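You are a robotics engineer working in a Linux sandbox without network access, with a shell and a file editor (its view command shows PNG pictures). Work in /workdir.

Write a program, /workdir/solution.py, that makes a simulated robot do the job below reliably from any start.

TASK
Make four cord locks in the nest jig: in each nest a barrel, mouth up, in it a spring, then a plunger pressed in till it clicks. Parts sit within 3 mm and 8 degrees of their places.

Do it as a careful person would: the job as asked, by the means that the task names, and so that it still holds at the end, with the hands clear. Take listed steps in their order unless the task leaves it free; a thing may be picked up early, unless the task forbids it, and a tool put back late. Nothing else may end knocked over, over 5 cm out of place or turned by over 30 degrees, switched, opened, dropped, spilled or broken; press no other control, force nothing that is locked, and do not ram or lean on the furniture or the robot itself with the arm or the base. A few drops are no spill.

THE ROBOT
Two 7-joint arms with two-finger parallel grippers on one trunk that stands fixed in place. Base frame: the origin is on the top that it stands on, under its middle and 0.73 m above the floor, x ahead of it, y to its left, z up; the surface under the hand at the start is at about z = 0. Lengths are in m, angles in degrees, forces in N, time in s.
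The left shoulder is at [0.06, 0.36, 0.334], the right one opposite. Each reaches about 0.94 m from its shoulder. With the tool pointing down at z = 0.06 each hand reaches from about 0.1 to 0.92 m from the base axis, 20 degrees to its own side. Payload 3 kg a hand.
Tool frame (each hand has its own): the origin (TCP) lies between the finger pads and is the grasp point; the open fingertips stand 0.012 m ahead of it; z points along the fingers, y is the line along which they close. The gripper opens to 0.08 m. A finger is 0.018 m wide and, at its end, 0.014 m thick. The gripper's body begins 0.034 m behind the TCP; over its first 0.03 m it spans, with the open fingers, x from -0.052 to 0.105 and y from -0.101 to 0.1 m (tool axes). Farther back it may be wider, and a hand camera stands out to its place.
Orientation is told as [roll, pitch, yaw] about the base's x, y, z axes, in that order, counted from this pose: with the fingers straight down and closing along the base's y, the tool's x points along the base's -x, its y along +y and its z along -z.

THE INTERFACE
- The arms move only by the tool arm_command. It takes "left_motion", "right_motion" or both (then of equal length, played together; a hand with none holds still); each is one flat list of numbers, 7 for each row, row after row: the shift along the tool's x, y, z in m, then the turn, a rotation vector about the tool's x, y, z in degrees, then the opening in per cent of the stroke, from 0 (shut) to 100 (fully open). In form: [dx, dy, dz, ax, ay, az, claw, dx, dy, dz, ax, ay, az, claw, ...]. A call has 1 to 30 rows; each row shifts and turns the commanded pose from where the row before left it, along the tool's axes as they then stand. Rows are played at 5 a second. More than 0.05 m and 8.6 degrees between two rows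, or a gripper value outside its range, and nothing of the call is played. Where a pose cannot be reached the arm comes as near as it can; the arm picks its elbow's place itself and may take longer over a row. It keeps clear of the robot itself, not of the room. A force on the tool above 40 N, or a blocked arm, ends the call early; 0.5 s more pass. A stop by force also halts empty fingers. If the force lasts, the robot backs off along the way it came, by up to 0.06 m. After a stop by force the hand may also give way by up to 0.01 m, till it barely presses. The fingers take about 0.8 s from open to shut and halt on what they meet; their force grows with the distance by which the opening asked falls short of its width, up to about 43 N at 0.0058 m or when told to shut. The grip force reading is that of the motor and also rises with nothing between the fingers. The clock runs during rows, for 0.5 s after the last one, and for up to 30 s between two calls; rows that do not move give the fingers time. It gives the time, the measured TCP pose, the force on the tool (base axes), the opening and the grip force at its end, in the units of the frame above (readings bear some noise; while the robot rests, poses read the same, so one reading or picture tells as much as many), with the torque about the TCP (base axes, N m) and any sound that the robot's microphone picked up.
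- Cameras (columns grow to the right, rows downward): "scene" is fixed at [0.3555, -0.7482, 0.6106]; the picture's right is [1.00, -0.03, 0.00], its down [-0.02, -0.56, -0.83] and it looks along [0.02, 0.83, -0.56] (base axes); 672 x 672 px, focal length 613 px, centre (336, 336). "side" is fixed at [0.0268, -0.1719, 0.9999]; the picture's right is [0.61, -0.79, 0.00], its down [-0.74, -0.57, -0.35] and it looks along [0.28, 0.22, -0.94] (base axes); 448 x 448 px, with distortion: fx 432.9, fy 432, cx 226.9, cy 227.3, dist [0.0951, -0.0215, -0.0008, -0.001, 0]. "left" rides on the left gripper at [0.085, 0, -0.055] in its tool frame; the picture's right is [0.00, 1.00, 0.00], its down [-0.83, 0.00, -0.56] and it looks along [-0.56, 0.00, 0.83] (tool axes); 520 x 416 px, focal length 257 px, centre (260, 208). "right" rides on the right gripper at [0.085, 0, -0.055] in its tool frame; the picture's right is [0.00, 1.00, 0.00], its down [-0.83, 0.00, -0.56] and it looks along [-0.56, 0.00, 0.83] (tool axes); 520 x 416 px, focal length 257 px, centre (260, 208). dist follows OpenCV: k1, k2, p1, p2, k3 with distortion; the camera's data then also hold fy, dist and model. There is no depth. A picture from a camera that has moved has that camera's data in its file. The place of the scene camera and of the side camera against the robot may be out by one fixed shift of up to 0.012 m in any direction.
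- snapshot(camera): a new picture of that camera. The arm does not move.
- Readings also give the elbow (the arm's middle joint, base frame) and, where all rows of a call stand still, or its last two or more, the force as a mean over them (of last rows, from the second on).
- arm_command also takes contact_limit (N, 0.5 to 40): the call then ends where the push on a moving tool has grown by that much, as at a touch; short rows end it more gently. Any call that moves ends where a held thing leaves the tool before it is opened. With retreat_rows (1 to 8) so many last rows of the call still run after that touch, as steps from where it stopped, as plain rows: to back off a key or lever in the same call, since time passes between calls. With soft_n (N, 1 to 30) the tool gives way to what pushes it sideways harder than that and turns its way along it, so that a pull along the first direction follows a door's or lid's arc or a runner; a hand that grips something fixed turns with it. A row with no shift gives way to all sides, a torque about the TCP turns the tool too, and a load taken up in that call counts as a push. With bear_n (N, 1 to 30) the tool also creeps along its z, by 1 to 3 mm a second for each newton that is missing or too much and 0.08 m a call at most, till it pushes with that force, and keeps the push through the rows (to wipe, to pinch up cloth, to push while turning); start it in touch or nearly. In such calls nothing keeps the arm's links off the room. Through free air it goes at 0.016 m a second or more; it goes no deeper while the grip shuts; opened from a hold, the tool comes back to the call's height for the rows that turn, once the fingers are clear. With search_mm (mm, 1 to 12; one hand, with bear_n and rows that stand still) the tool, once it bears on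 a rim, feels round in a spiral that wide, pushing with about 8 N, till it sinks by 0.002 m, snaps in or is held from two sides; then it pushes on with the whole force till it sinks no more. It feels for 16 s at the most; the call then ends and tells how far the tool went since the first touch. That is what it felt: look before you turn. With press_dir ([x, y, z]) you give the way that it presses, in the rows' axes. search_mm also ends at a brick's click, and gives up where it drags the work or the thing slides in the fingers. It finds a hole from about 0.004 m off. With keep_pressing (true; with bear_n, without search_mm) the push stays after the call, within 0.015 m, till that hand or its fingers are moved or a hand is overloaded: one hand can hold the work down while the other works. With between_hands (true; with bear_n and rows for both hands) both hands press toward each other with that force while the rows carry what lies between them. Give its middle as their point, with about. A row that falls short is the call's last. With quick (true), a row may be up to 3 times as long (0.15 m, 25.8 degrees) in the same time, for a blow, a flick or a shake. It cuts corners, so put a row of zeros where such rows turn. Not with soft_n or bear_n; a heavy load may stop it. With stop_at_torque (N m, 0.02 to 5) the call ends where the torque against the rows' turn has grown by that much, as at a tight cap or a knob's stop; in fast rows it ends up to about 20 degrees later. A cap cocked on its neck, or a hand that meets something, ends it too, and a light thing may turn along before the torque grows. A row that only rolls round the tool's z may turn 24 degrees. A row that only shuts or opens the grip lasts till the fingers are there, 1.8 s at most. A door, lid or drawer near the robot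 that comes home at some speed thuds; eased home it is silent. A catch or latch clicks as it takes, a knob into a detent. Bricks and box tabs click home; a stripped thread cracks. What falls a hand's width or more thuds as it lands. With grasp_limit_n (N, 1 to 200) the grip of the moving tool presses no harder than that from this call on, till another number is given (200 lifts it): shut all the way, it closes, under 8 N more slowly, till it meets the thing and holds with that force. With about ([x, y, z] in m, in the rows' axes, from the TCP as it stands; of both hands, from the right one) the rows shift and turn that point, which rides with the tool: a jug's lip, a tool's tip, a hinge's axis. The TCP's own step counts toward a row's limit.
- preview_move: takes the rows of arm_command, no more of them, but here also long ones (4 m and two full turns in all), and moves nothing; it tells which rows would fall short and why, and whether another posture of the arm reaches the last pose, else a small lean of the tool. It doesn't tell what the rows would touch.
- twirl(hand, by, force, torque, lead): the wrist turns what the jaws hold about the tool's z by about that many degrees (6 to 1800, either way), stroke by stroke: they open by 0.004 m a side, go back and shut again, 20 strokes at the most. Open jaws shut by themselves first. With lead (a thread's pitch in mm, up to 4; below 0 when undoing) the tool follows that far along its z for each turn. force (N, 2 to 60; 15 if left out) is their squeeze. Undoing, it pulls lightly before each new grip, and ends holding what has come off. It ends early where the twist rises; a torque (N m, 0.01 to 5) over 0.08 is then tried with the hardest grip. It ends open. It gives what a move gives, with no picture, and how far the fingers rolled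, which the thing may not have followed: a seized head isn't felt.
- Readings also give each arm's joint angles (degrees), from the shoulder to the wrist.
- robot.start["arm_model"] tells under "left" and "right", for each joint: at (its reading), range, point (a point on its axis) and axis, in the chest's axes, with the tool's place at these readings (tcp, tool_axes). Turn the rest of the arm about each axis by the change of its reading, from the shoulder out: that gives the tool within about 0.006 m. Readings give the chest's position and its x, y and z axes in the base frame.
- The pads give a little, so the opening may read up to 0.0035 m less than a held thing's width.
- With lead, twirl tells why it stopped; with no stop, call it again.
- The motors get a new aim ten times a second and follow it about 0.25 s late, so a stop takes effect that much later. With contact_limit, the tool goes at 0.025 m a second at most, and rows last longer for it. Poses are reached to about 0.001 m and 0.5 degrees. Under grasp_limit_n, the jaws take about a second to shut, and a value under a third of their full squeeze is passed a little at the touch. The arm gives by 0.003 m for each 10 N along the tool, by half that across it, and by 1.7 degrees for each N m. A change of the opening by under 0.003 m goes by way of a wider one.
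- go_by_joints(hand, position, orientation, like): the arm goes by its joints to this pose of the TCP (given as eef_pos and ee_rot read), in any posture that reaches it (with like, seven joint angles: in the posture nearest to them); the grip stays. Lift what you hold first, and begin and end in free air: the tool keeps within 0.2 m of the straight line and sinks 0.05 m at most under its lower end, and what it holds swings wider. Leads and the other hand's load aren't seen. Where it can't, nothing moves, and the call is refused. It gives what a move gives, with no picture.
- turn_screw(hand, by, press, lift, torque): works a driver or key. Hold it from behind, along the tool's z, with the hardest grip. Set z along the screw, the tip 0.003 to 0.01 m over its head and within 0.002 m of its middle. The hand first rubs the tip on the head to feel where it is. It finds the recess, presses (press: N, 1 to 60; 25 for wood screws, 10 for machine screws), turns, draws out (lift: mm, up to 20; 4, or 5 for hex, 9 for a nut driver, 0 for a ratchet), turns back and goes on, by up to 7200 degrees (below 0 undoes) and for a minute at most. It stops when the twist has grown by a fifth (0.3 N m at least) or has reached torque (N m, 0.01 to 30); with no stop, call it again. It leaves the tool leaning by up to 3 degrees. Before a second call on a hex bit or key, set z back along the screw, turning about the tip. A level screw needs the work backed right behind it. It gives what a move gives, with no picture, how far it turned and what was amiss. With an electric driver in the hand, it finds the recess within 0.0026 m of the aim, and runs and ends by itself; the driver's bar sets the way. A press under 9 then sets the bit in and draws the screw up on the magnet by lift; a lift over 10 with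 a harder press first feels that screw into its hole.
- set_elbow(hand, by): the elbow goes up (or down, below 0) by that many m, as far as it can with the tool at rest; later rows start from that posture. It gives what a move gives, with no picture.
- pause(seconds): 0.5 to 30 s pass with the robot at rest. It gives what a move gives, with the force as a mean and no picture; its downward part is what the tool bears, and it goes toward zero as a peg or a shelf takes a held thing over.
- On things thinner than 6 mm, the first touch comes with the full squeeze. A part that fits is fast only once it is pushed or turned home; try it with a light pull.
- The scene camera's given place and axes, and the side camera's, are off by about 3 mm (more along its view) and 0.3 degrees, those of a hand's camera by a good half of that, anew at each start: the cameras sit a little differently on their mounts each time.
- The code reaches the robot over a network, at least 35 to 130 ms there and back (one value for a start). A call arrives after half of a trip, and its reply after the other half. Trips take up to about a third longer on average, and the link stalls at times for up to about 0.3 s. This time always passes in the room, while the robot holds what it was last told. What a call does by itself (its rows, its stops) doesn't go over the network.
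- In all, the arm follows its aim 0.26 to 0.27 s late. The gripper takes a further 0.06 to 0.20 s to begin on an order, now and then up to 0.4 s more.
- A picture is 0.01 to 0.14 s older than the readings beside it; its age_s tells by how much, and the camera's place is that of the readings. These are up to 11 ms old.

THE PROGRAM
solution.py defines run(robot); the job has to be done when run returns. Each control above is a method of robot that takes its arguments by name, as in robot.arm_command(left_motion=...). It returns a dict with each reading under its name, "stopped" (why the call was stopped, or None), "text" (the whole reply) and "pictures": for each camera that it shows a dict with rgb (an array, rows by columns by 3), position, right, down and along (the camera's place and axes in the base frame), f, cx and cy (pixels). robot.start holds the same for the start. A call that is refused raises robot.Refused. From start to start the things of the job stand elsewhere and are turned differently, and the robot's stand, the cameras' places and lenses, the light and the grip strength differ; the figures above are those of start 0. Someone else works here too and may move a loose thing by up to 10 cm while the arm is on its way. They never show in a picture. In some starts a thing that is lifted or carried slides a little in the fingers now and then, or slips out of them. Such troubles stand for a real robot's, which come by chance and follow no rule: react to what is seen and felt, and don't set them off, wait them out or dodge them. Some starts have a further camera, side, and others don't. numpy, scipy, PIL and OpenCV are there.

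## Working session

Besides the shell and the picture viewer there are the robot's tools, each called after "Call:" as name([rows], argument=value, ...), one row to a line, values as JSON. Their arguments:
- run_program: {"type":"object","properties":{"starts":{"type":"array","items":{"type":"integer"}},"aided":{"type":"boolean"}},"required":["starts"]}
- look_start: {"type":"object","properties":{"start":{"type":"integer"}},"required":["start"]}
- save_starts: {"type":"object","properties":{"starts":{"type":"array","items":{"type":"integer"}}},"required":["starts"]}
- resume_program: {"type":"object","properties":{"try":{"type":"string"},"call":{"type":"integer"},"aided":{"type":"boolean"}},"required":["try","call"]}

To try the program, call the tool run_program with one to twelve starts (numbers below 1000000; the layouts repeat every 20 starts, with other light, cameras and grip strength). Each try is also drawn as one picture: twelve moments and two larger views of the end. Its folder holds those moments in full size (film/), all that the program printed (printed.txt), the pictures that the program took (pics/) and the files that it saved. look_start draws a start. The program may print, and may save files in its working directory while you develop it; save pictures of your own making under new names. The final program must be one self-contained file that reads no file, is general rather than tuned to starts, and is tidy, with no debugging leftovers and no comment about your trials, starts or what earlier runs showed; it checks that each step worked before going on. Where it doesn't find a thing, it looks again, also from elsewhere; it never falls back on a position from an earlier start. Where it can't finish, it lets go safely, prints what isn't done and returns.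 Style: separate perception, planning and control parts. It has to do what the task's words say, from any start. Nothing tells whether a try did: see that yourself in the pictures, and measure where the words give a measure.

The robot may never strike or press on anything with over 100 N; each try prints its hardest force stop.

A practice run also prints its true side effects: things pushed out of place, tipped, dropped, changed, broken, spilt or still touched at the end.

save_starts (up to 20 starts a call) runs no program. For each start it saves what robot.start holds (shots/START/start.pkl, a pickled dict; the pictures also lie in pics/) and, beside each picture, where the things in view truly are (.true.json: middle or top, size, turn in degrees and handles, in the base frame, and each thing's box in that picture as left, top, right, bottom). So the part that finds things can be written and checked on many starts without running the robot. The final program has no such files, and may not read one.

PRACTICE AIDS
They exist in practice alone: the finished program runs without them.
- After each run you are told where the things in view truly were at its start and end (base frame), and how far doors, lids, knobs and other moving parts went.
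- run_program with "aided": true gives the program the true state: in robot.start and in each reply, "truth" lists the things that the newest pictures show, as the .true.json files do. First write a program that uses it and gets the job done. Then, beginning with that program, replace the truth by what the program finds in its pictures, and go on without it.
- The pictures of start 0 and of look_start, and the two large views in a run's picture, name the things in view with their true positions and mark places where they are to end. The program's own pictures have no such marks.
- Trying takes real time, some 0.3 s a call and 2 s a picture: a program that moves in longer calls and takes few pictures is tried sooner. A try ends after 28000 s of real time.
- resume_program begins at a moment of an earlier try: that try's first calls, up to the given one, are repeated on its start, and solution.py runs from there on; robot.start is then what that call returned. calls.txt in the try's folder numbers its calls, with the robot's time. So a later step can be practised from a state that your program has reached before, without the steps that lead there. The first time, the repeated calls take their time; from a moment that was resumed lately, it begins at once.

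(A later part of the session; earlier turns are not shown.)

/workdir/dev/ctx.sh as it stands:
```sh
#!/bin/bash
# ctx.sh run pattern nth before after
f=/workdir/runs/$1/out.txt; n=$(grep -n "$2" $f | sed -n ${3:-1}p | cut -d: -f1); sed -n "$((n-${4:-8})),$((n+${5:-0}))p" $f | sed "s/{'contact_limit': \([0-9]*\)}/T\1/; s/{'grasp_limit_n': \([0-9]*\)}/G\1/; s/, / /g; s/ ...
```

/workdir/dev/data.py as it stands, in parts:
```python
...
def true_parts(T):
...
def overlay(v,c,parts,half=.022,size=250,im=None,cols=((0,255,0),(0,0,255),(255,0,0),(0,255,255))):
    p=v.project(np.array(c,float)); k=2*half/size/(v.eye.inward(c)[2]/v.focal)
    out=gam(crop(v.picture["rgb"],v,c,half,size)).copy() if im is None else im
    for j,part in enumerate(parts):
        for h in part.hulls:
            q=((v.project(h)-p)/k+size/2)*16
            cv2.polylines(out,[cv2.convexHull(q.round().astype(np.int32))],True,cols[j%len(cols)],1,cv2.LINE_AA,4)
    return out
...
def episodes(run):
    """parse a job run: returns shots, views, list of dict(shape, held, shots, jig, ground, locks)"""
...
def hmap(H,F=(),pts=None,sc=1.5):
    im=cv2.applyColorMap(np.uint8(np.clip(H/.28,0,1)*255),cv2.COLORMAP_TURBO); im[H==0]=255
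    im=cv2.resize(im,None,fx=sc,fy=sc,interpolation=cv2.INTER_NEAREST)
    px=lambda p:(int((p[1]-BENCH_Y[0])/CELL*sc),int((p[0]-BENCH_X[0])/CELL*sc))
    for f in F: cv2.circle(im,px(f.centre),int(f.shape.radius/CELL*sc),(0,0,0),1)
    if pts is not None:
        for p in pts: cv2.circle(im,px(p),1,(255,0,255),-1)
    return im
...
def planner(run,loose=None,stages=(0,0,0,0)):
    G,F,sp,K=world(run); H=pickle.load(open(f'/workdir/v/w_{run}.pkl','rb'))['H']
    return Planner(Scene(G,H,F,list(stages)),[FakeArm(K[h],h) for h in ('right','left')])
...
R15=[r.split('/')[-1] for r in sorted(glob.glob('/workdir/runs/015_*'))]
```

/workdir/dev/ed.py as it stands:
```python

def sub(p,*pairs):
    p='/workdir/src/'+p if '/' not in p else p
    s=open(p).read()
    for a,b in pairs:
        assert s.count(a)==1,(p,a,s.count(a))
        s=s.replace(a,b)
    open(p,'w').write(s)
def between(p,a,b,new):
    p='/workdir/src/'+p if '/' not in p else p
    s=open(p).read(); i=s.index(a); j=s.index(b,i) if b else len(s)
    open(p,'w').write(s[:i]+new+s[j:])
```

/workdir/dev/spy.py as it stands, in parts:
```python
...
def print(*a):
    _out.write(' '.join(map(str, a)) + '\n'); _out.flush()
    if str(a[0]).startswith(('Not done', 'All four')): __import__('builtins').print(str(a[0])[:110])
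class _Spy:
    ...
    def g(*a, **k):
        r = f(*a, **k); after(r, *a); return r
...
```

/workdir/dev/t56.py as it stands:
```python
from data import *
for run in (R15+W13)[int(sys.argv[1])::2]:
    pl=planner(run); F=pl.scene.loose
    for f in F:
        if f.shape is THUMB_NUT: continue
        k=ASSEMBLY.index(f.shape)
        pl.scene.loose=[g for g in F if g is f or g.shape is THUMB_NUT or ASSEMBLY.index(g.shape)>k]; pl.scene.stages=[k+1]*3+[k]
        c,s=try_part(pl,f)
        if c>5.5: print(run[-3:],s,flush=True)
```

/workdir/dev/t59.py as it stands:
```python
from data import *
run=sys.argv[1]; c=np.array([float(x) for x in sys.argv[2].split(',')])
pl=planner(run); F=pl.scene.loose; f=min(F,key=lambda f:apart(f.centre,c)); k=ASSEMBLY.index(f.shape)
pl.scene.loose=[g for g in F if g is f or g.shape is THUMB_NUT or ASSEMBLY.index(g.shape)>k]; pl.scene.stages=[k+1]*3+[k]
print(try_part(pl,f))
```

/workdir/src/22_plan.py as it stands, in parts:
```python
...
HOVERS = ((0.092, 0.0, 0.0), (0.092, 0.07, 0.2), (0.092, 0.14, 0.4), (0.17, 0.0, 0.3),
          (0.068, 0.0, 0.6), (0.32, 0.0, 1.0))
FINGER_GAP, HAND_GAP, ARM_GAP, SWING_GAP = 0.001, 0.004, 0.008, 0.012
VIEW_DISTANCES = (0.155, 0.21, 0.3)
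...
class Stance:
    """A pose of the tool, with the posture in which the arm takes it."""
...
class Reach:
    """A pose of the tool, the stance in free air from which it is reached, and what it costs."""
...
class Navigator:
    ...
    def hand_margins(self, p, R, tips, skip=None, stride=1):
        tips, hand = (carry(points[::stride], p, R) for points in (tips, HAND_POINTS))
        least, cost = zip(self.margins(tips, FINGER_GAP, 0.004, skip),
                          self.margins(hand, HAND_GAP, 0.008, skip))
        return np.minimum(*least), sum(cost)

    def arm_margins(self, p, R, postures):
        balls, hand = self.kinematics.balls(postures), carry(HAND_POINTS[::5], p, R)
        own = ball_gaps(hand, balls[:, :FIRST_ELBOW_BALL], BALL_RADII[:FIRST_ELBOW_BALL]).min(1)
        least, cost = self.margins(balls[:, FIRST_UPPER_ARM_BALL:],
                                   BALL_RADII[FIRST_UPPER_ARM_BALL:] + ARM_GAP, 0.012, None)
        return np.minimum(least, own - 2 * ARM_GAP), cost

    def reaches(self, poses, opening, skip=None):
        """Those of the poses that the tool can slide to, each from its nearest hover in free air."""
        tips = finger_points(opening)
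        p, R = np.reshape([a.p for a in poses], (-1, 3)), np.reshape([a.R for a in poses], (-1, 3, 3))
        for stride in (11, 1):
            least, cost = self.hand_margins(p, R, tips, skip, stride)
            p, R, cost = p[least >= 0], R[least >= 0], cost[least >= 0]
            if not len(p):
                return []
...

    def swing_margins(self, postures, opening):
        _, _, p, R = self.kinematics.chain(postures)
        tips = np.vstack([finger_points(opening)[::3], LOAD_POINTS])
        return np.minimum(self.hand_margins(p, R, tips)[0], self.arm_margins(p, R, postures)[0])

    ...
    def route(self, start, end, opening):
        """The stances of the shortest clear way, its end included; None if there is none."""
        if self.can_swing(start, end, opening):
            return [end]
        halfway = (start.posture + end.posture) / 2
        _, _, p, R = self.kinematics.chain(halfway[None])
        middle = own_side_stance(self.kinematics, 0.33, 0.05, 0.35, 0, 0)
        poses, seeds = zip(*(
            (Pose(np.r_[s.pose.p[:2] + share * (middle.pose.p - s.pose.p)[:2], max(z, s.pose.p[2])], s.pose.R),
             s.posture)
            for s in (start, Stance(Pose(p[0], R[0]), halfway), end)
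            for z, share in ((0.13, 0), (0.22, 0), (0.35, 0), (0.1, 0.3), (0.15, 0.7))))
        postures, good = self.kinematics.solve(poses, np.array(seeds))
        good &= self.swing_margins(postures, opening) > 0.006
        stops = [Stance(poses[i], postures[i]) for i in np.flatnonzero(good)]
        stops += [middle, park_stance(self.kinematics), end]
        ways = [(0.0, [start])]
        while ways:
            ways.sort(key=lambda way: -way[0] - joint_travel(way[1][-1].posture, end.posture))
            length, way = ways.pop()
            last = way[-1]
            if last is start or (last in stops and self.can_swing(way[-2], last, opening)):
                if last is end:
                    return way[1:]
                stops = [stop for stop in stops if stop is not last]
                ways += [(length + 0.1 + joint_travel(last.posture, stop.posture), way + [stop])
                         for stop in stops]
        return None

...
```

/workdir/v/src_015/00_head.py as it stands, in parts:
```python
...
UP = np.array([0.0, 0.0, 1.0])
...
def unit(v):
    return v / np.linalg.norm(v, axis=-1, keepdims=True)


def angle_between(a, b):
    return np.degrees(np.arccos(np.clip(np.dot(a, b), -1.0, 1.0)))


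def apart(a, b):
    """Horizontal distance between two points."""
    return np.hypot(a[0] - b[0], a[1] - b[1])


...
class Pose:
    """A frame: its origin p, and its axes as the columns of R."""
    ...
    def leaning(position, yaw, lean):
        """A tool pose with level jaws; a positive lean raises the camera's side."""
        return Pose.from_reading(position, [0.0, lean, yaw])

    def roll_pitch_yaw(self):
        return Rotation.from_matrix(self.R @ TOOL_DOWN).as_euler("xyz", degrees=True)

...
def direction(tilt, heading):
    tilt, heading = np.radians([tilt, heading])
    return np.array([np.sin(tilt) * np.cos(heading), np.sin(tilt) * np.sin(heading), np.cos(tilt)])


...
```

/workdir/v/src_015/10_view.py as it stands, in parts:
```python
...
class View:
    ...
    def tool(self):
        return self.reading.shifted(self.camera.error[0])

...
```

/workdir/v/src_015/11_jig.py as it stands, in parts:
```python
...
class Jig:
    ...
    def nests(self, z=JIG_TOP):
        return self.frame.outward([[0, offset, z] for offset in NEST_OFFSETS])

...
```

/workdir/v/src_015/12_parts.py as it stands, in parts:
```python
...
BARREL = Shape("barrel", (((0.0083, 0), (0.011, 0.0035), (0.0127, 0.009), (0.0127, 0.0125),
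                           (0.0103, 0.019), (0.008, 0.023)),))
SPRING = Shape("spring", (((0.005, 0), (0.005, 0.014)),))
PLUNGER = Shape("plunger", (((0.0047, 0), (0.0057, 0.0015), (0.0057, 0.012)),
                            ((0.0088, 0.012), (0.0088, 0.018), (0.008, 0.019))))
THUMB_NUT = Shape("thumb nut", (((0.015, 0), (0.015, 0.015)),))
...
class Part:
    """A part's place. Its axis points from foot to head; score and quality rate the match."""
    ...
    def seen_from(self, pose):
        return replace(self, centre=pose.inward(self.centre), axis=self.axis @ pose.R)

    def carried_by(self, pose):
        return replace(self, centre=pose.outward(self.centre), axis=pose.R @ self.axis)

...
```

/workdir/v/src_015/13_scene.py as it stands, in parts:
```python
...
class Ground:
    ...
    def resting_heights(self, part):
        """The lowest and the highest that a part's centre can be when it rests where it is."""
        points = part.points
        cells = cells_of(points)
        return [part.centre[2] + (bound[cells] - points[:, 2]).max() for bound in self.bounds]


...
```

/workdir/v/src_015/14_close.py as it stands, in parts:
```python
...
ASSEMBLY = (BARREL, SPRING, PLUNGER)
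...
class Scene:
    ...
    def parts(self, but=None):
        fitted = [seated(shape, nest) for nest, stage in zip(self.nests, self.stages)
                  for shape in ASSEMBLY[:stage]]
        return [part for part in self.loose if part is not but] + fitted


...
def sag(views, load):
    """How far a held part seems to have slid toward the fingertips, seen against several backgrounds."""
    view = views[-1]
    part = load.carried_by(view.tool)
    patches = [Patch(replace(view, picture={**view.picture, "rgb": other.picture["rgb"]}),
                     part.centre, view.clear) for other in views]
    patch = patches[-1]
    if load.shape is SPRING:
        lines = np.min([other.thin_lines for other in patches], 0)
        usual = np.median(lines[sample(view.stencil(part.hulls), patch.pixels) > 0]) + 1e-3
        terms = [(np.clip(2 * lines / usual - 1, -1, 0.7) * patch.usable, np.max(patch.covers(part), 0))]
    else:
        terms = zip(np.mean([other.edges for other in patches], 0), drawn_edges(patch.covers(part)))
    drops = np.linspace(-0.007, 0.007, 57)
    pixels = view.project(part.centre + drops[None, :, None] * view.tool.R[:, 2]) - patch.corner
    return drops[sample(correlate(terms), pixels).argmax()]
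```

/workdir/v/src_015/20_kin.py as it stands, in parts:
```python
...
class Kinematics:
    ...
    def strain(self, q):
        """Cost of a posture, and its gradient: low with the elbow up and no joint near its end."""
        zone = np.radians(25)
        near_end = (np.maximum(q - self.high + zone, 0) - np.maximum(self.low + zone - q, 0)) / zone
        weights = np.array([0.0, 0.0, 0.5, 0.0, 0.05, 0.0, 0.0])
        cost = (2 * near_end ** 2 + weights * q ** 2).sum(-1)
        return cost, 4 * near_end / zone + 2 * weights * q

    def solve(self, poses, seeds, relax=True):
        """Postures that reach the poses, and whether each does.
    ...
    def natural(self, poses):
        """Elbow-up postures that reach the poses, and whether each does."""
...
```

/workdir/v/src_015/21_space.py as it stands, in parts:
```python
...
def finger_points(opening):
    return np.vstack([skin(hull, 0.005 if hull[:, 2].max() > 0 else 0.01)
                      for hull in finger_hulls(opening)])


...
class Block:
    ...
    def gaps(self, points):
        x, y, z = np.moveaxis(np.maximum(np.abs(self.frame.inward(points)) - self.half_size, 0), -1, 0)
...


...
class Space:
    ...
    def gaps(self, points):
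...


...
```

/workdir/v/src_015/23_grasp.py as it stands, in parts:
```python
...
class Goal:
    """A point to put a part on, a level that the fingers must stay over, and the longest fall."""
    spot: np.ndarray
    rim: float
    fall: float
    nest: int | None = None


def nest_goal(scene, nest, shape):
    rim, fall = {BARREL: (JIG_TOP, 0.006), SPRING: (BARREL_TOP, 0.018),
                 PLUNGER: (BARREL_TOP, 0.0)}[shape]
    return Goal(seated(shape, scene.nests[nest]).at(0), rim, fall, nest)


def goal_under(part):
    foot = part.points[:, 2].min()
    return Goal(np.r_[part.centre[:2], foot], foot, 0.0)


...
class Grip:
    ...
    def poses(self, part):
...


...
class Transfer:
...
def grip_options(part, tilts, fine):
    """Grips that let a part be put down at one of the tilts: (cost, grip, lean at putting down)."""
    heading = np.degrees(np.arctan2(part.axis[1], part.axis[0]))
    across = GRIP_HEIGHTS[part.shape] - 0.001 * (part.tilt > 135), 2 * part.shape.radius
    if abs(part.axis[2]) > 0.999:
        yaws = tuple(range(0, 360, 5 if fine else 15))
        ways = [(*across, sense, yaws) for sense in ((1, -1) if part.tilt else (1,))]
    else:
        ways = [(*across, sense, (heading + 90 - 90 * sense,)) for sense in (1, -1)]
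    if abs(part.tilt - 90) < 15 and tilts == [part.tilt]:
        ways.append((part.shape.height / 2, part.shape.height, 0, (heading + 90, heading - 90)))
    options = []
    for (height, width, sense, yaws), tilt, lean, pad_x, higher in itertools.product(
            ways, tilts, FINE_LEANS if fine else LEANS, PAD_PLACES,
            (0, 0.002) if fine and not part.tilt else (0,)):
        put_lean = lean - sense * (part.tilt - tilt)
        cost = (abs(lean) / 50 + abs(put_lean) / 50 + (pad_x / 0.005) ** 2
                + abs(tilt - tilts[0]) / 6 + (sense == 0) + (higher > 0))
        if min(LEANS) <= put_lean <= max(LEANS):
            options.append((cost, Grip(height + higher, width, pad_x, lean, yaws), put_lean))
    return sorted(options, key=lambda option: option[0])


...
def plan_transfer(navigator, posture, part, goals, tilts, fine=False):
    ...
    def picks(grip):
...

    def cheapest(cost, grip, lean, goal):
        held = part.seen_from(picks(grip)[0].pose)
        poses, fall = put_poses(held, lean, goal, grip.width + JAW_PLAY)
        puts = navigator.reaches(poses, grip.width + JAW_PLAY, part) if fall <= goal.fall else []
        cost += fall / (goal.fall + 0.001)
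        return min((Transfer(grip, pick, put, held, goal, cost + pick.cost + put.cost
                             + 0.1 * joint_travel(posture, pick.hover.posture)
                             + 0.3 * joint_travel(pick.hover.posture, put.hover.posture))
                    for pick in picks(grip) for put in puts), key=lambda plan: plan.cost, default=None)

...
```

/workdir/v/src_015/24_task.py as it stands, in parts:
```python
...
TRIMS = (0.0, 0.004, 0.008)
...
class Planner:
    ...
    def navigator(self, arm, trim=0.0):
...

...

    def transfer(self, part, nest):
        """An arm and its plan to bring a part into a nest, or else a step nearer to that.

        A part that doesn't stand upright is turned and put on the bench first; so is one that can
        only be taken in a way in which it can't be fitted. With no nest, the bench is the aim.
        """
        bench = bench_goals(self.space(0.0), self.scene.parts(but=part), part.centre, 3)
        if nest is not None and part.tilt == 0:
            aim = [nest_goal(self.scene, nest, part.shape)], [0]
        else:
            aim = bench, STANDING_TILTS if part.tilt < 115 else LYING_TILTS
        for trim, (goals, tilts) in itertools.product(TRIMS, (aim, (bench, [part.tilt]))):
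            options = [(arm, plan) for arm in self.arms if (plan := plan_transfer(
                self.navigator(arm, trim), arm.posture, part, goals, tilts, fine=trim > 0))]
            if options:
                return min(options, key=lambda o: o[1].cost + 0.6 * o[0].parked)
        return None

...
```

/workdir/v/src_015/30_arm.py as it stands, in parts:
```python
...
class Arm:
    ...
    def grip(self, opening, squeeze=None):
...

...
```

```bash
cd /workdir/dev && cat t55.py; cat > t61.py <<'E'
from data import *
# true lateral offset between the held part and its seat at the last look before fitting
res={}
for run in R15[int(sys.argv[1])::int(sys.argv[2])]:
    S,V,eps=episodes(run)
    for e in eps:
        if len(e['shots'])<2: continue
        k=e['shots'][1]; v=V[k]; part=e['held'].carried_by(v.tool); T=true_parts(S[k]['truth'])
        me=min((t for t in T if t[0] is part.shape),key=lambda t:np.linalg.norm(t[1]-part.centre),default=None)
        if me is None or np.linalg.norm(me[1]-part.centre)>.02: continue
        nest=min(e['G'].jig.nests(),key=lambda n:apart(n,part.centre))
        if apart(nest,part.centre)>.01: continue
        bar=min((t for t in T if t[0] is BARREL and t is not me),key=lambda t:apart(t[1],nest),default=None)
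        if part.shape is BARREL: continue
        R=v.tool.R; loc=lambda d:np.array([d[:2]@unit(R[:2,0]),d[:2]@unit(R[:2,1])])*1e3
        a,b,c=loc(me[1]-part.centre),loc(bar[1]-nest),loc(me[1]-bar[1])
        res.setdefault(part.shape.name,[]).append(np.r_[a,b,c])
        if np.hypot(*c)>1.5: print(run,k,part.shape.name,'load err',a.round(1),'dz %.1f'%((me[1]-part.centre)[2]*1e3),'barrel err',b.round(1),'total',c.round(1))
for n,r in res.items(): r=np.array(r); print(n,len(r),r.mean(0).round(2),r.std(0).round(2))
E
python t61.py 0 1
```

```text
from data import *
for run in R13[int(sys.argv[1])::2]:
    S,V,eps=episodes(run); o=[]
    for e in eps:
        if len(e['shots'])<2: continue
        v=[V[k] for k in e['shots'][:2]]; p=e['held'].carried_by(v[1].tool)
        T=[c for s,c,t in true_parts(S[e['shots'][1]]['truth'] or []) if s is p.shape and np.linalg.norm(c-p.centre)<.012]
        d=(T[0]-p.centre)@v[1].tool.R*1e3 if T else [9,9,9]
        o.append('%s l%.0f %.1f(%.1f)'%(p.shape.name[0],v[1].tool.roll_pitch_yaw()[1],sag(v,e['held'])*1e3,d[2]+d[0]/1.24))
    print(run[-3:],' | '.join(o))
015_start109 72 spring load err [ 1.3 -0.2] dz 0.3 barrel err [-0.1  1.1] total [ 1.  -1.7]
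015_start117 92 spring load err [-0.9 -0.3] dz 0.4 barrel err [0.3 1.6] total [-1.4 -2.4]
015_start117 104 plunger load err [-1.8 -0.8] dz -0.2 barrel err [0.6 0. ] total [-1.9 -1.2]
015_start120 66 spring load err [0.9 0.2] dz 0.5 barrel err [-1.1 -0.7] total [1.7 1. ]
015_start120 78 spring load err [ 1.2 -0.3] dz -0.4 barrel err [-1.1  0.7] total [ 2.1 -0.7]
015_start120 116 plunger load err [-1.3 -0.5] dz 0.3 barrel err [ 1.2 -0.7] total [-2.8 -0. ]
015_start120 125 plunger load err [-1.9 -0.7] dz -0.3 barrel err [-0.3 -0.3] total [-1.9 -0.5]
015_start120 131 plunger load err [-2.3  1. ] dz -0.0 barrel err [-0.3 -0.1] total [-2.4  1.4]
015_start120 137 plunger load err [1.4 0.1] dz -0.2 barrel err [-0.4 -0.1] total [2.2 0.1]
015_start123 123 spring load err [ 0.4 -0.6] dz 0.5 barrel err [-1.8 -0.8] total [2.2 0.1]
015_start123 129 spring load err [1.3 0. ] dz -0.0 barrel err [-0.2 -1.5] total [1.4 1.4]
015_start123 136 spring load err [-1.8 -0.3] dz 0.3 barrel err [0.9 1.2] total [-2.6 -1.7]
015_start123 145 spring load err [-1.3 -0.1] dz -0.4 barrel err [-0.5  2.2] total [-0.7 -2.1]
015_start126 90 plunger load err [ 0.4 -0.6] dz -0.3 barrel err [-1.   0.9] total [ 1.4 -1.4]
015_start128 57 spring load err [-0.7  1. ] dz 0.7 barrel err [-1.5 -0.5] total [1.2 1.9]
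015_start128 72 spring load err [-1.2  0.2] dz -0.3 barrel err [0.4 1.4] total [-1.4 -1.4]
015_start130 138 plunger load err [-0.4 -0.2] dz 0.2 barrel err [0.6 1.1] total [-1.2 -1.9]
015_start132 66 spring load err [1.4 0.4] dz 0.6 barrel err [ 0.3 -0.5] total [1.4 1.4]
015_start132 119 plunger load err [-0.7 -0.1] dz 0.4 barrel err [ 0.6 -0.5] total [-1.7  1. ]
015_start133 96 spring load err [-0.5  0.3] dz -0.2 barrel err [0.9 1.2] total [-2.1 -0.7]
spring 51 [-0.01  0.02 -0.04  0.07  0.05 -0.1 ] [0.75 0.44 0.73 0.77 1.06 0.98]
plunger 51 [-0.02  0.01  0.14  0.05 -0.16 -0.11] [0.8  0.49 0.53 0.55 0.97 0.76]
```

```bash
cd /workdir/dev && cat > t62.py <<'E'
from data import *
out=[]
for run in R15:
    S,V,eps=episodes(run); o=[]
    for e in eps:
        if e['after'] is None or e['held'].shape is PLUNGER: continue
        k=e['after']; v=V[k]; T=true_parts(S[k]['truth']); part=e['held'].carried_by(V[e['shots'][-1]].tool)
        nest=min(e['G'].jig.nests(),key=lambda n:apart(n,part.centre))
        if apart(nest,part.centre)>.01: continue
        bar=min((t for t in T if t[0] is BARREL),key=lambda t:apart(t[1],nest),default=None)
        jig=[t for t in S[k]['truth'] if 'jig' in t['name']]
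        out.append(dict(run=run,k=k,shape=e['held'].shape.name,pic={**v.picture,'rgb':cv2.imencode('.png',v.picture['rgb'])[1]},cam=(v.camera.error,v.camera.bench_hue,v.camera.bench_grey),tool=(v.reading.p,v.reading.R),w=v.opening,nest=nest,bar=bar[1],jig=(e['G'].jig.x,e['G'].jig.y,e['G'].jig.yaw),side=S[k]['side'],tj=jig[0] if jig else None,tb=bar[2]))
        o.append('%s%s%s'%(e['held'].shape.name[0],S[k]['side'][0],((bar[1]-nest)[:2]*1e3).round(1).tolist()))
    j=out[-1]; print(run[-3:],'jig',j['tj'] and (((np.array(j['tj']['centre'][:2])-j['jig'][:2])*1e3).round(1),j['tj']['yaw'],round(j['jig'][2],1)),' '.join(o).replace(', ',','))
pickle.dump(out,open('/workdir/v/after.pkl','wb')); print(out[0]['tb'])
E
python t62.py; cat ../v/o0.txt
```

```text
102 jig None br[-0.6,-0.7] br[-0.5,-0.7] br[-0.4,-0.7] br[-0.3,0.3] sl[-0.6,-0.7] sl[-0.5,-0.7] sl[-0.4,-0.7] sl[-0.3,0.3]
104 jig None br[-0.1,-0.4] bl[-1.2,-0.4] bl[-1.3,-0.4] br[-0.3,-0.4] sr[-0.1,-0.4] sr[-0.2,-0.4] sr[-0.3,-0.4] sr[-0.3,-0.4]
109 jig None br[0.7,-1.0] br[0.6,-1.0] bl[0.5,-1.0] br[0.3,-1.0] sr[0.7,-1.0] sr[0.6,0.0] sr[0.5,-1.0] sr[0.3,-1.0]
117 jig None bl[0.4,0.5] bl[0.3,0.5] br[0.3,0.5] br[-0.7,1.5] sr[0.4,0.5] sr[0.3,0.5] sr[0.3,0.5] sl[0.3,0.5]
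120 jig None br[0.2,1.3] br[0.1,1.3] br[-0.1,0.3] br[-1.3,0.3] sr[0.2,1.3] sr[0.1,0.3] sr[-0.1,0.3] sl[-0.3,0.3]
121 jig None br[-0.1,0.2] bl[-0.1,0.2] bl[-0.1,-0.8] br[-0.1,-0.8] sr[-0.1,0.2] sr[-0.1,0.2] sl[-0.1,-0.8] sr[-0.1,-0.8]
123 jig None bl[-0.9,-0.2] br[-1.9,-0.2] bl[-0.9,-1.2] br[-1.9,-1.2] sr[-0.9,-0.2] sl[-0.9,-0.2] sl[-0.9,-0.2] sl[-0.8,-0.4]
126 jig None br[-0.1,-0.3] br[-0.1,-1.3] br[-0.1,-1.3] bl[-0.1,-1.3] sl[-0.1,-0.3] sr[-0.1,-1.3] sr[-0.1,-1.3] sl[-0.1,-1.3]
128 jig None br[1.5,0.3] br[0.6,0.3] bl[0.7,1.3] br[0.9,0.3] sr[0.5,0.3] sl[0.6,0.3] sl[0.7,0.3] sl[0.9,0.3]
130 jig None br[0.8,0.1] bl[0.8,0.1] bl[0.7,1.1] bl[0.6,0.0] sl[0.6,0.0] sl[0.6,0.0] sr[0.6,1.0] sl[0.6,0.0]
132 jig None br[-0.5,-0.1] br[0.5,-0.1] bl[-0.6,-0.1] br[0.4,-0.1] sr[-0.5,-0.1] sr[-0.5,-0.1] sl[-0.6,-0.1] sl[0.4,-0.1]
133 jig None br[1.2,0.5] bl[0.2,1.5] bl[0.2,0.5] br[0.3,0.5] sl[1.1,0.5] sl[0.2,0.5] sl[0.2,0.5] sl[0.3,0.5]
{'name': 'big ball barrel', 'centre': [0.305, -0.018, 0.02], 'size': [0.026, 0.025, 0.023], 'yaw': -145.0, 'tilt': 0, 'foot_top_z': [0.008, 0.031]}
```

```bash
cd /workdir/dev && sed -i 's/for run in R13\[int(sys.argv\[1\])::2\]/for run in (R15+R13)[int(sys.argv[1])::int(sys.argv[2])]/' t55.py && cat > t63.py <<'E'
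from data import *
ims=[]
for run,ks in (('015_start133',(124,125)),('015_start123',(128,129)),('015_start117',(72,73)),('015_start120',(136,137)),('015_start120',(143,144))):
    S,V,eps=episodes(run); e=[e for e in eps if ks[1] in e['shots']][0]
    v=[V[k] for k in ks]; p=e['held'].carried_by(v[1].tool)
    T=[c for s,c,t in true_parts(S[ks[1]]['truth'] or []) if s is p.shape and np.linalg.norm(c-p.centre)<.012]
    print(run,ks,p.shape.name,v[1].tool.roll_pitch_yaw().round(),sag(v,e['held']),T and ((T[0]-p.centre)@v[1].tool.R*1e3).round(1))
    ims+=[overlay(w,e['held'].carried_by(w.tool).centre,[e['held'].carried_by(w.tool)][:i],half=.02,size=200) for i,w in enumerate(v)]
cv2.imwrite('/workdir/v/a.png',np.vstack([np.hstack(ims[0::2]),np.hstack(ims[1::2])]))
E
python t63.py
```

```text
015_start133 (124, 125) plunger [  0. -15. -60.] -0.007 [-0.3 -0.1  0.1]
015_start123 (128, 129) spring [  0.  38. -45.] 0.00275 [1.  0.  0.8]
015_start117 (72, 73) spring [ 0. 28. 45.] 0.00275 [0.5 0.1 0. ]
015_start120 (136, 137) plunger [  0. -15. 120.] 0.00275 [ 1.4  0.1 -0.2]
015_start120 (143, 144) plunger [  0.   0. 105.] 0.0024999999999999996 [ 0.5  0.2 -0.3]
```

View /workdir/v/a.png

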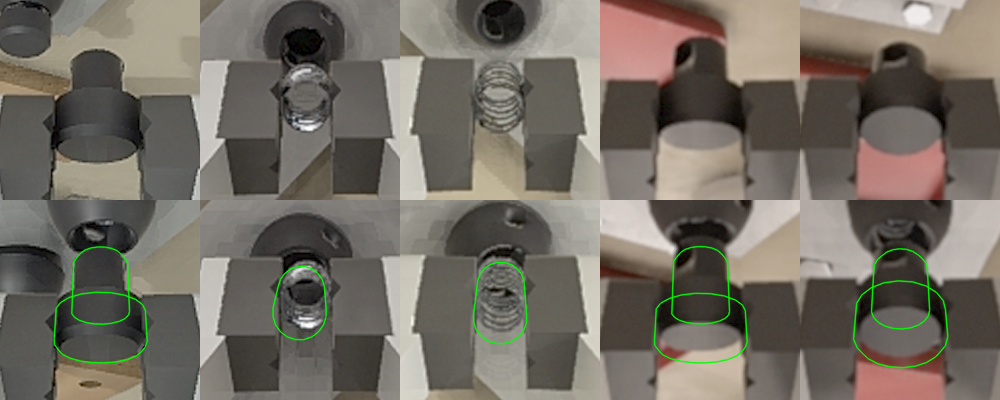

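```bash
cd /workdir/dev && python - <<'E'
from ed import *
sub('14_close.py',("drops = np.linspace(-0.007, 0.007, 57)","drops = np.linspace(-0.005, 0.006, 45)"))
E
python t55.py 0 1 | python -c "
import sys,re,numpy as np
for l in sys.stdin:
    r=re.findall(r'(\w) l(-?\d+) (-?[\d.]+)\((-?[\d.]+)\)',l)
    d=np.array([float(a)-float(b) for _,_,a,b in r]); print(l[:3],'bias %.1f'%np.median(d),[ '%s%s %s(%s)'%x for x in r if abs(float(x[2]))>2 or abs(float(x[3]))>2])
"; cat ../v/o0.txt
```

```text
102 bias -0.0 []
104 bias -0.5 []
109 bias -0.6 []
117 bias 1.2 ['p25 2.3(0.3)', 'b0 2.3(1.4)', 's28 2.8(0.4)']
120 bias 1.1 ['s15 2.5(1.0)', 'p-15 2.8(1.0)', 'p0 2.5(0.1)', 'p0 2.3(0.3)']
121 bias -0.4 []
123 bias 0.7 ['s38 2.8(1.7)']
126 bias -0.1 []
128 bias 0.0 []
130 bias 0.1 []
132 bias 0.0 []
133 bias 0.1 []
102 bias -0.1 []
104 bias 0.0 []
105 bias -0.1 []
109 bias -0.3 []
111 bias 0.7 ['s0 0.7(-7.2)']
114 bias -0.7 []
117 bias 1.2 ['p23 -5.0(-3.0)', 's28 3.8(1.2)']
118 bias 0.3 ['p49 0.3(-2.2)']
102 p [ 0.556 -0.163] 0 r c3.6 l-10/-10 x0 h0.09 nest 3 rNone,4 v2,3 37s
109 b [0.073 0.161] 0 l c5.8 l44/44 x-3 h0.09 nest 3 r1,2 v2,2 6s
109 s [0.066 0.041] 0 l c6.2 l44/44 x-3 h0.09 nest 3 r1,1 v2,2 4s
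```

```bash
cd /workdir && dev/ctx.sh 015_start102 "identify . plunger .0.55" 1 8 20 150; cat v/o0.txt | tail -n +4
```

```text
 . 313 t513 r J [0 0 0 0 0 0 0] -> [539.6 -191.1 219.8] [-0.1 0.1 60.0] F [0.4 -0.2 0.3] w 24.2 
 . 314 t514 r J [0 0 0 0 0 0 0] -> [539.6 -191.5 128.8] [-0.2 0.0 60.0] F [-0.2 0.6 0.2] w 24.2 
 . 315 shot 95 right
 . 316 t516 r J [0 0 0 0 0 0 0] -> [539.3 -191.4 220.0] [-0.2 0.0 60.0] F [0.4 0.1 0.3] w 24.2 
 . 317 t518 r J [-1 0 1 0 0 0 0] -> [539.3 -191.1 350.1] [-0.2 -0.1 60.0] F [0.4 0.0 0.9] w 24.2 
 . 318 t521 r J [-1 0 1 0 0 0 0] -> [484.7 -162.8 219.8] [0.1 -20.0 0.1] F [0.1 0.0 0.0] w 24.2 
 . 319 t522 r J [ 1 0 -1 0 1 0 -1] -> [484.9 -162.6 110.6] [0.2 -20.0 0.0] F [-0.8 0.2 1.1] w 24.2 
 . 320 shot 96 right
identify 2 plunger [0.5549 -0.163 0.0095] [0.0 0.0 1.0] tilt 0 q 1.53
plan ('right' 'lean' -15 0.0 'put' [0.0 -15.0 120.0] [0.305 0.118 0.024] 3 4.5)
 . 321 t535 r 1 x [0. 0. 0.] -> [484.9 -162.8 110.6] [0.2 -20.0 -0.1] F [0.4 -0.2 0.5] w 25.1 
 . 322 t537 r J [ 2 0 -2 0 -1 0 1] -> [484.6 -163.2 219.7] [-0.1 -20.0 -0.1] F [0.5 0.0 -0.3] w 25.1 
 . 323 t540 r J [0 0 0 0 0 0 0] -> [553.7 -165.7 320.6] [0.0 -15.1 60.0] F [-0.9 -0.1 -0.1] w 25.1 
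 . 324 shot 97 right
relocate 1 [ 0.8 -0.1 0. ] 1.44
relocate 3 [0.3 0. 0. ] 1.49
 . 325 t553 r 30 x [ 76.7 -0.3 286.7] T5 -> [553.4 -166.5 21.3] [0.0 -15.1 59.9] F [-0.4 0.4 -0.6] w 25.1 
 . 326 t554 r 1 x [-1.1 -0. -0.4] -> [553.3 -165.1 22.6] [0.0 -15.1 59.9] F [0.3 0.6 -0.8] w 25.1 
 . 327 t555 r 1 x [0. 0. 0.] G30 -> [553.3 -165.1 22.5] [0.0 -15.1 59.9] F [-0.7 0.3 -0.7] w 16.3 
HELD plunger [0.00111 -0.0 0.01314] [-0.2605 0.0 -0.9655]
 . 328 t561 r 25 x [ -75.5 0.3 -286.3] -> [552.9 -166.8 320.4] [0.0 -15.1 59.9] F [-1.1 -1.0 0.2] w 16.2 
 . 329 t563 r J [-3 0 3 0 0 0 0] -> [463.6 12.0 349.8] [0.9 -16.4 90.5] F [-1.0 0.4 -0.5] w 16.2 
 . 330 t565 r J [-3 0 3 0 -2 -1 1] -> [306.2 115.6 92.6] [-0.1 -15.2 119.9] F [-0.7 0.8 -0.8] w 16.2 
 . 331 shot 98 right
 count None [0.305 0.118] load
 . 332 t566 r 3 x [ 8.5 0. 31.4] -> [306.2 115.8 59.4] [-0.1 -15.2 119.9] F [0.7 0.3 0.3] w 16.2 
 . 333 t567 r 1 x [0.6 0.1 0.5] -> [306.1 115.6 59.4] [0.0 -15.2 119.8] F [0.2 -0.3 0.3] w 16.2 
 . 334 t568 r 1 x [ 0.5 -0.1 0.5] -> [306.7 114.3 58.3] [0.0 -15.2 119.9] F [-0.2 -0.1 -0.1] w 16.2 
 . 335 t569 r 1 x [-0.7 -0.2 0. ] -> [307.1 115.2 58.2] [0.0 -15.2 119.8] F [-0.4 0.4 0.5] w 16.2 
120 s [ 0.311 -0.175] 90 NONE v2 6s
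123 s [ 0.211 -0.303] 90 NONE v2 4s
```

```bash
cd /workdir/dev && pkill -f t56.py; python - <<'E'
from ed import *
between('22_plan.py','''    def reaches(self''','''    def swing_margins''','''    def slides(self, p, R, postures, ways, tips, skip):
        """For each pose that can slide its way out into free air: index, final posture and cost."""
        left = np.arange(len(p))
        for share in np.linspace(0, 1, int(np.linalg.norm(ways, axis=1).max() / 0.025) + 2)[1:]:
            at = (p + share * ways)[left], R[left]
            postures, good = self.kinematics.solve(list(map(Pose, *at)), postures, relax=False)
            least, cost = zip(self.hand_margins(*at, tips, skip), self.arm_margins(*at, postures))
            good &= np.minimum(*least) >= (FREE_AIR if share == 1 else 0)
            left, postures, cost = left[good], postures[good], sum(cost)[good]
            if not len(left):
                break
        return zip(left, postures, cost)

    def reaches(self, poses, opening, skip=None):
        """The ways in which the tool can slide to these poses from a hover in free air."""
        tips = finger_points(opening)
        p, R = np.reshape([a.p for a in poses], (-1, 3)), np.reshape([a.R for a in poses], (-1, 3, 3))
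        for stride in (11, 1):
            least, cost = self.hand_margins(p, R, tips, skip, stride)
            p, R, cost = p[least >= 0], R[least >= 0], cost[least >= 0]
            if not len(p):
                return []
        postures, wanting = self.kinematics.natural(list(map(Pose, p, R)))
        least, nearness = self.arm_margins(p, R, postures)
        wanting &= least >= 0
        across = np.maximum(-p[:, 1] * self.kinematics.side - 0.05, 0)
        cost += nearness + self.kinematics.strain(postures)[0] + 10 * across
        found = []
        for height, back, detour in HOVERS:
            p, R, postures, cost, wanting = (x[wanting] for x in (p, R, postures, cost, wanting))
            if not len(p):
                break
            ways = np.maximum(height - p[:, 2:], 0) * UP - back * R[:, :, 2] * [1, 1, 0]
            for i, posture, nearness in self.slides(p, R, postures, ways, tips, skip):
                pose, hover = Pose(p[i], R[i]), Stance(Pose(p[i] + ways[i], R[i]), posture)
                doubt = max(map(self.mishaps.distrust, (pose, hover.pose)))
                if doubt < 0.9:
                    found.append(Reach(pose, hover, cost[i] + detour + nearness + 8 * doubt))
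                wanting[i] = nearness + doubt > 0.4
        return found

''')
sub('22_plan.py',("FINGER_GAP, HAND_GAP, ARM_GAP, SWING_GAP = 0.001, 0.004, 0.008, 0.012","FINGER_GAP, HAND_GAP, ARM_GAP = 0.001, 0.004, 0.008\nFREE_AIR, SWING_GAP = 0.006, 0.012"),
("self.swing_margins(postures, opening) > 0.006","self.swing_margins(postures, opening) > FREE_AIR"))
E
python t59.py 015_start102 0.556,-0.163; python t59.py 013_start102 0.556,-0.163;  python t59.py 015_start123 0.283,0.324; python t59.py 015_start104 0.1,-0.5
```

```text
(np.float64(54.2843472846611), 'p [ 0.556 -0.163] 0 r c4.3 l-10/-10 x0 h0.09 nest 3 rNone,4 v2,2 33s')
(np.float64(4.806913306747701), 'p [ 0.555 -0.162] 0 r c4.8 l-15/-15 x0 h0.32 nest 3 r1,2 v2,2 11s')
(np.float64(4.769158588859449), 'b [0.283 0.324] 0 l c4.8 l28/28 x-3 h0.09 nest 3 r1,1 v2,1 7s')Traceback (most recent call last):
  File "/workdir/dev/t59.py", line 3, in <module>
    pl=planner(run); F=pl.scene.loose; f=min(F,key=lambda f:apart(f.centre,c)); k=ASSEMBLY.index(f.shape)
                                                                                  ~~~~~~~~~~~~~~^^^^^^^^^
ValueError: tuple.index(x): x not in tuple
```

```bash
cd /workdir/dev && cat > t64.py <<'E'
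from data import *
run=sys.argv[1]; c=np.array([float(x) for x in sys.argv[2].split(',')])
pl=planner(run); F=pl.scene.loose; f=min(F,key=lambda f:apart(f.centre,c)); k=ASSEMBLY.index(f.shape)
pl.scene.loose=[g for g in F if g is f or g.shape is THUMB_NUT or ASSEMBLY.index(g.shape)>k]; pl.scene.stages=[k+1]*3+[k]
for i in range(5):
    t=time.time(); r=pl.transfer(f,3)
    if not r: print('none'); break
    a,T=r; t1=time.time(); ro=pl.route(a,T.pick.hover); nv=pl.navigator(a)
    print(T.pick.pose.roll_pitch_yaw().round(),T.pick.pose.p.round(3),T.pick.hover.pose.p.round(3),round(T.cost,2),ro and len(ro),'%.0f %.0f'%(t1-t,time.time()-t1),[pl.navigator(a,tr).swing_margins(T.pick.hover.posture[None],.03).round(4) for tr in TRIMS])
    if ro: break
    a.mishaps.poses.append(T.pick.hover.pose)
E
python t64.py 015_start102 0.556,-0.163
```

```text
[  0. -10.  60.] [ 0.555 -0.164  0.022] [ 0.549 -0.175  0.092] 4.28 None 24 5 [array([0.003]), array([0.007]), array([0.011])]
[  0. -10.  65.] [ 0.555 -0.164  0.022] [ 0.555 -0.164  0.32 ] 4.38 1 23 0 [array([0.033]), array([0.0363]), array([0.0401])]
```

```bash
cd /workdir/dev && cat > t65.py <<'E'
from data import *
rng=np.random.default_rng(int(sys.argv[1])); N=int(sys.argv[2])
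def chain(pl,f):
    out=[]
    for i in range(5):
        for a in pl.arms: del a.trail[1:]
        r=pl.transfer(f,3)
        if not r: return False,out
        a,T=r; out.append('%s l%d>%d w%d c%.1f'%(a.side[0],T.grip.lean,round(T.put.pose.roll_pitch_yaw()[1]),T.grip.width*1e3,T.cost))
        if T.goal.nest is not None: return True,out
        g=T.held.carried_by(T.put.pose); pl.scene.loose.remove(f)
        ax=UP if g.tilt<20 else -UP if g.tilt>160 else unit(g.axis*[1,1,0])
        f=Part(g.shape,np.r_[g.centre[:2],g.shape.height/2 if abs(ax[2]) else g.shape.radius],ax); pl.scene.loose.append(f); out.append(str(f.centre[:2].round(2)))
    return False,out
for n in range(N):
    run=R15[rng.integers(len(R15))]; pl=planner(run); F=pl.scene.loose; sp=pl.space(0.0)
    shape,tilt=[(SPRING,90),(SPRING,90),(BARREL,90),(BARREL,180),(PLUNGER,90),(PLUNGER,180)][n%6]; k=ASSEMBLY.index(shape)
    pl.scene.loose=[g for g in F if g.shape is THUMB_NUT or ASSEMBLY.index(g.shape)>k]; pl.scene.stages=[k+1]*3+[k]
    while True:
        c=np.r_[rng.uniform(.1,.55),rng.uniform(-.4,.4),.02]
        f=Part(shape,c,-UP if tilt==180 else direction(90,rng.uniform(0,360)))
        lo,hi=pl.scene.ground.resting_heights(f); f=replace(f,centre=np.r_[c[:2],hi])
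        if hi-lo<.001 and sp.gaps((c+[0,0,.02])[None])[0]>.015 and all(apart(c,p.centre)>.03 for p in pl.scene.parts()): break
    pl.scene.loose.append(f); t=time.time(); ok,out=chain(pl,f)
    print('ok ' if ok else 'BAD',run[-3:],shape.name[0],tilt,f.centre.round(3),f.axis[:2].round(2),' '.join(out),'%.0fs'%(time.time()-t),flush=True)
E
(timeout 560 python t65.py 1 30 > ../v/o1.txt 2>&1 &); timeout 560 python t65.py 0 30 > ../v/o0.txt 2>&1; sleep 5; cat ../v/o0.txt ../v/o1.txt | grep -c ^ok;  cat ../v/o0.txt ../v/o1.txt | grep -v ^ok; head -12 ../v/o0.txt
```

```text
41
BAD 132 s 90 [ 0.221 -0.367  0.005] [0.99 0.1 ]  5s
BAD 132 p 90 [ 0.29  -0.377  0.009] [0.71 0.7 ]  10s
BAD 126 s 90 [0.408 0.12  0.005] [-0.38 -0.93] l l0>0 w14 c1.5 [0.48 0.31] l l0>0 w10 c0.1 [0.48 0.31] l l0>0 w10 c0.1 [0.48 0.31] l l0>0 w10 c0.1 [0.48 0.31] l l0>0 w10 c0.1 [0.48 0.31] 24s
BAD 121 s 90 [ 0.454 -0.068  0.005] [-0.1 -1. ] l l0>0 w14 c4.6 [0.54 0.35] l l0>0 w10 c0.1 [0.54 0.35] l l0>0 w10 c0.1 [0.54 0.35] l l0>0 w10 c0.1 [0.54 0.35] l l0>0 w10 c0.1 [0.54 0.35] 18s
BAD 130 b 180 [ 0.216 -0.207  0.012] [-0. -0.] r l54>-30 w25 c4.7 [ 0.16 -0.13] l l0>0 w25 c2.8 [ 0.16 -0.13] l l0>0 w25 c2.8 [ 0.16 -0.13] l l0>0 w25 c2.8 [ 0.16 -0.13] l l0>0 w25 c2.8 [ 0.16 -0.13] 22s
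BAD 109 p 90 [ 0.202 -0.3    0.009] [-0.24  0.97]  5s
BAD 123 s 90 [0.103 0.117 0.005] [-0.19 -0.98] l l38>38 w14 c5.9 [0.44 0.31] l l0>0 w10 c0.5 [0.43 0.31] l l0>0 w10 c0.5 [0.43 0.31] l l0>0 w10 c0.5 [0.43 0.31] l l0>0 w10 c0.5 [0.43 0.31] 27s
BAD 123 s 90 [0.388 0.244 0.005] [ 0.97 -0.23] l l0>0 w10 c0.8 [0.54 0.42] l l0>0 w10 c0.1 [0.54 0.42] l l0>0 w10 c0.1 [0.54 0.42] l l0>0 w10 c0.1 [0.54 0.42] l l0>0 w10 c0.1 [0.54 0.42] 16s
BAD 104 b 180 [ 0.365 -0.38   0.012] [-0. -0.] r l15>15 w25 c6.2 [0.44 0.24] l l-33>51 w25 c2.0 [0.3  0.31] l l-15>-15 w25 c2.5 [0.42 0.4 ] l l0>0 w25 c0.5 [0.51 0.28] l l-24>53 w25 c5.4 [0.39 0.37] 22s
BAD 132 s 90 [0.128 0.26  0.005] [0.51 0.86]  3s
BAD 132 s 90 [0.443 0.158 0.005] [0.69 0.72]  3s
BAD 117 s 90 [0.305 0.069 0.009] [ 0.53 -0.85] l l0>0 w10 c3.2 [0.45 0.29] l l0>0 w10 c0.2 [0.45 0.29] l l0>0 w10 c0.2 [0.45 0.29] l l0>0 w10 c0.2 [0.45 0.29] l l0>0 w10 c0.2 [0.45 0.29] 23s
BAD 132 p 90 [0.456 0.207 0.009] [-0.82 -0.57]  4s
BAD 130 p 180 [ 0.325 -0.338  0.01 ] [-0. -0.] r l44>-33 w17 c8.1 [ 0.14 -0.18] r l28>28 w17 c3.5 [ 0.2  -0.04] r l0>0 w17 c1.5 [ 0.2  -0.04] r l0>0 w17 c1.5 [ 0.2  -0.04] r l0>0 w17 c1.5 [ 0.2  -0.04] 23s
BAD 132 s 90 [ 0.221 -0.367  0.005] [0.99 0.1 ]  5s
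ok  126 s 90 [0.466 0.33  0.005] [-0.78 -0.62] l l49>-32 w10 c6.3 [0.47 0.33] l l0>0 w10 c2.4 8s
ok  133 b 90 [0.345 0.348 0.013] [ 0.4  -0.92] l l54>-31 w25 c3.9 [0.48 0.42] l l0>0 w25 c2.2 10s
ok  128 b 180 [0.115 0.184 0.012] [-0. -0.] l l54>-30 w25 c3.0 [0.44 0.35] l l54>-31 w25 c4.0 [0.44 0.35] l l0>0 w25 c2.3 10s
BAD 132 p 90 [ 0.29  -0.377  0.009] [0.71 0.7 ]  10s
ok  109 p 180 [0.402 0.118 0.01 ] [-0. -0.] l l49>-28 w17 c5.7 [0.4  0.34] l l49>-32 w17 c4.9 [0.4  0.34] l l15>15 w17 c2.0 11s
ok  117 s 90 [0.273 0.398 0.005] [ 0.99 -0.12] l l49>-32 w10 c6.9 [0.44 0.38] l l0>0 w10 c2.3 5s
BAD 126 s 90 [0.408 0.12  0.005] [-0.38 -0.93] l l0>0 w14 c1.5 [0.48 0.31] l l0>0 w10 c0.1 [0.48 0.31] l l0>0 w10 c0.1 [0.48 0.31] l l0>0 w10 c0.1 [0.48 0.31] l l0>0 w10 c0.1 [0.48 0.31] 24s
ok  128 b 90 [0.161 0.177 0.013] [-0.99 -0.16] l l38>38 w25 c3.6 [0.44 0.35] l l54>-31 w25 c4.0 [0.44 0.35] l l0>0 w25 c2.3 11s
ok  120 b 180 [ 0.24  -0.011  0.012] [-0. -0.] l l-33>51 w25 c3.2 [0.29 0.35] l l28>28 w25 c2.2 [0.43 0.42] l l54>-31 w25 c4.0 [0.42 0.42] l l0>0 w25 c2.4 14s
ok  128 p 90 [0.245 0.075 0.009] [-0.52  0.85] l l0>0 w17 c2.0 [0.45 0.34] l l-29>52 w17 c5.7 [0.3  0.38] l l-24>-24 w17 c3.4 20s
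ok  132 p 180 [0.276 0.312 0.01 ] [-0. -0.] l l49>-28 w17 c4.6 [0.44 0.39] l l49>-32 w17 c4.4 [0.44 0.39] l l0>0 w17 c1.5 10s
```

```bash
cd /workdir/dev && python - <<'E'
from ed import *
sub('23_grasp.py',('''    """A point to put a part on, a level that the fingers must stay over, and the longest fall."""
    spot: np.ndarray
    rim: float
    fall: float
    nest: int | None = None
''','''    """A point to put a part on, a level that the fingers must stay over, and the longest fall.

    A part that lies there with its head toward one of the headings can be stood up.
    """
    spot: np.ndarray
    rim: float
    fall: float
    nest: int | None = None
    headings: frozenset = frozenset()

    def awkwardness(self, part):
        """The cost of leaving a part lying in such a way that it can't well be stood up."""
        if abs(part.tilt - 90) > 45:
            return 0
        along = unit(part.axis * [1, 1, 0])
        return 2 * max(4 - sum(angle_between(along, direction(90, h)) < 30 for h in self.headings), 0)
'''),
('''        ways = [(*across, sense, (heading + 90 - 90 * sense,)) for sense in (1, -1)]
''','''        ways = [(*across, sense, tuple(headings + 90 - 90 * sense)) for sense in (1, -1)]
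'''),
('''    heading = np.degrees(np.arctan2(part.axis[1], part.axis[0]))
''','''    lying = abs(part.tilt - 90) < 15
    # A lying part swings into line with jaws that come a little askew.
    headings = np.degrees(np.arctan2(part.axis[1], part.axis[0])) + ([0, 20, -20] if lying and fine else [0])
'''),
('''    if abs(part.tilt - 90) < 15 and tilts == [part.tilt]:
        ways.append((part.shape.height / 2, part.shape.height, 0, (heading + 90, heading - 90)))''','''    if lying and tilts == [part.tilt]:
        ways.append((part.shape.height / 2, part.shape.height, 0, (*headings + 90, *headings - 90)))'''),
('held = part.seen_from(picks(grip)[0].pose)','held = part.seen_from(grip.poses(part)[0])'),
('''        cost += fall / (goal.fall + 0.001)
''','''        puts = [replace(put, cost=put.cost + goal.awkwardness(held.carried_by(put.pose))) for put in puts]
        cost += fall / (goal.fall + 0.001)
'''))
sub('24_task.py',('''    def transfer(self, part, nest):''','''    def with_headings(self, goal, part):
        """Finds the headings along which a hand can lean far enough over a goal to stand a part up."""
        poses = [Pose.leaning(goal.spot + 0.017 * UP, yaw, 50) for yaw in range(0, 360, 15)]
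        return replace(goal, headings=frozenset(
            round(reach.pose.roll_pitch_yaw()[2]) % 360
            for arm in self.arms for reach in self.navigator(arm).reaches(poses, 0.035, part)))

    def transfer(self, part, nest):'''),
('''        if nest is not None and part.tilt == 0:''','''        bench = [self.with_headings(goal, part) if part.tilt else goal for goal in bench]
        if nest is not None and part.tilt == 0:'''))
E
(timeout 560 python t65.py 1 30 > ../v/o1.txt 2>&1 &); timeout 560 python t65.py 0 30 > ../v/o0.txt 2>&1; sleep 15; cat ../v/o0.txt ../v/o1.txt | grep -c ^ok;  cat ../v/o0.txt ../v/o1.txt | grep -v ^ok
```

```text
56grep: (standard input): binary file matches
```

```bash
cd /workdir/dev && pgrep -fa t65; cat ../v/o0.txt ../v/o1.txt | tr -d '\000' | grep -av ^ok;  cat ../v/o0.txt ../v/o1.txt | grep -ac ok
```

```text
BAD 132 s 90 [ 0.221 -0.367  0.005] [0.99 0.1 ]  11s
BAD 132 p 90 [ 0.29  -0.377  0.009] [0.71 0.7 ]  13s
BAD 132 s 90 [0.128 0.26  0.005] [0.51 0.86]  4s
60
```

```bash
cd /workdir/dev && cat > t66.py <<'E'
from data import *
run='015_start132'; pl=planner(run)
cv2.imwrite('/workdir/v/a.png',hmap(pl.scene.clutter,pl.scene.loose,[(0.221,-0.367),(0.29,-0.377),(0.128,0.26)],sc=1.2))
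for c in [(0.221,-0.367),(0.29,-0.377),(0.128,0.26)]:
    for a in pl.arms:
        nv=pl.navigator(a,.008); print(c,a.side,end=' ')
        for lean in (-33,-20,0,20,35,50):
            r=nv.reaches([Pose.leaning([*c,.018],y,lean) for y in range(0,360,20)],.02)
            print(lean,sorted({round(x.pose.roll_pitch_yaw()[2]) for x in r}),end=' ')
        print()
E
python t66.py
```

```text
(0.221, -0.367) right -33 [] -20 [] 0 [] 20 [] 35 [] 50 [] 
(0.221, -0.367) left -33 [-140] -20 [] 0 [] 20 [] 35 [40] 50 [] 
(0.29, -0.377) right -33 [] -20 [] 0 [] 20 [] 35 [] 50 [] 
(0.29, -0.377) left -33 [] -20 [] 0 [] 20 [] 35 [] 50 [] 
(0.128, 0.26) right -33 [] -20 [] 0 [] 20 [] 35 [] 50 [] 
(0.128, 0.26) left -33 [] -20 [] 0 [] 20 [] 35 [] 50 [] 
```

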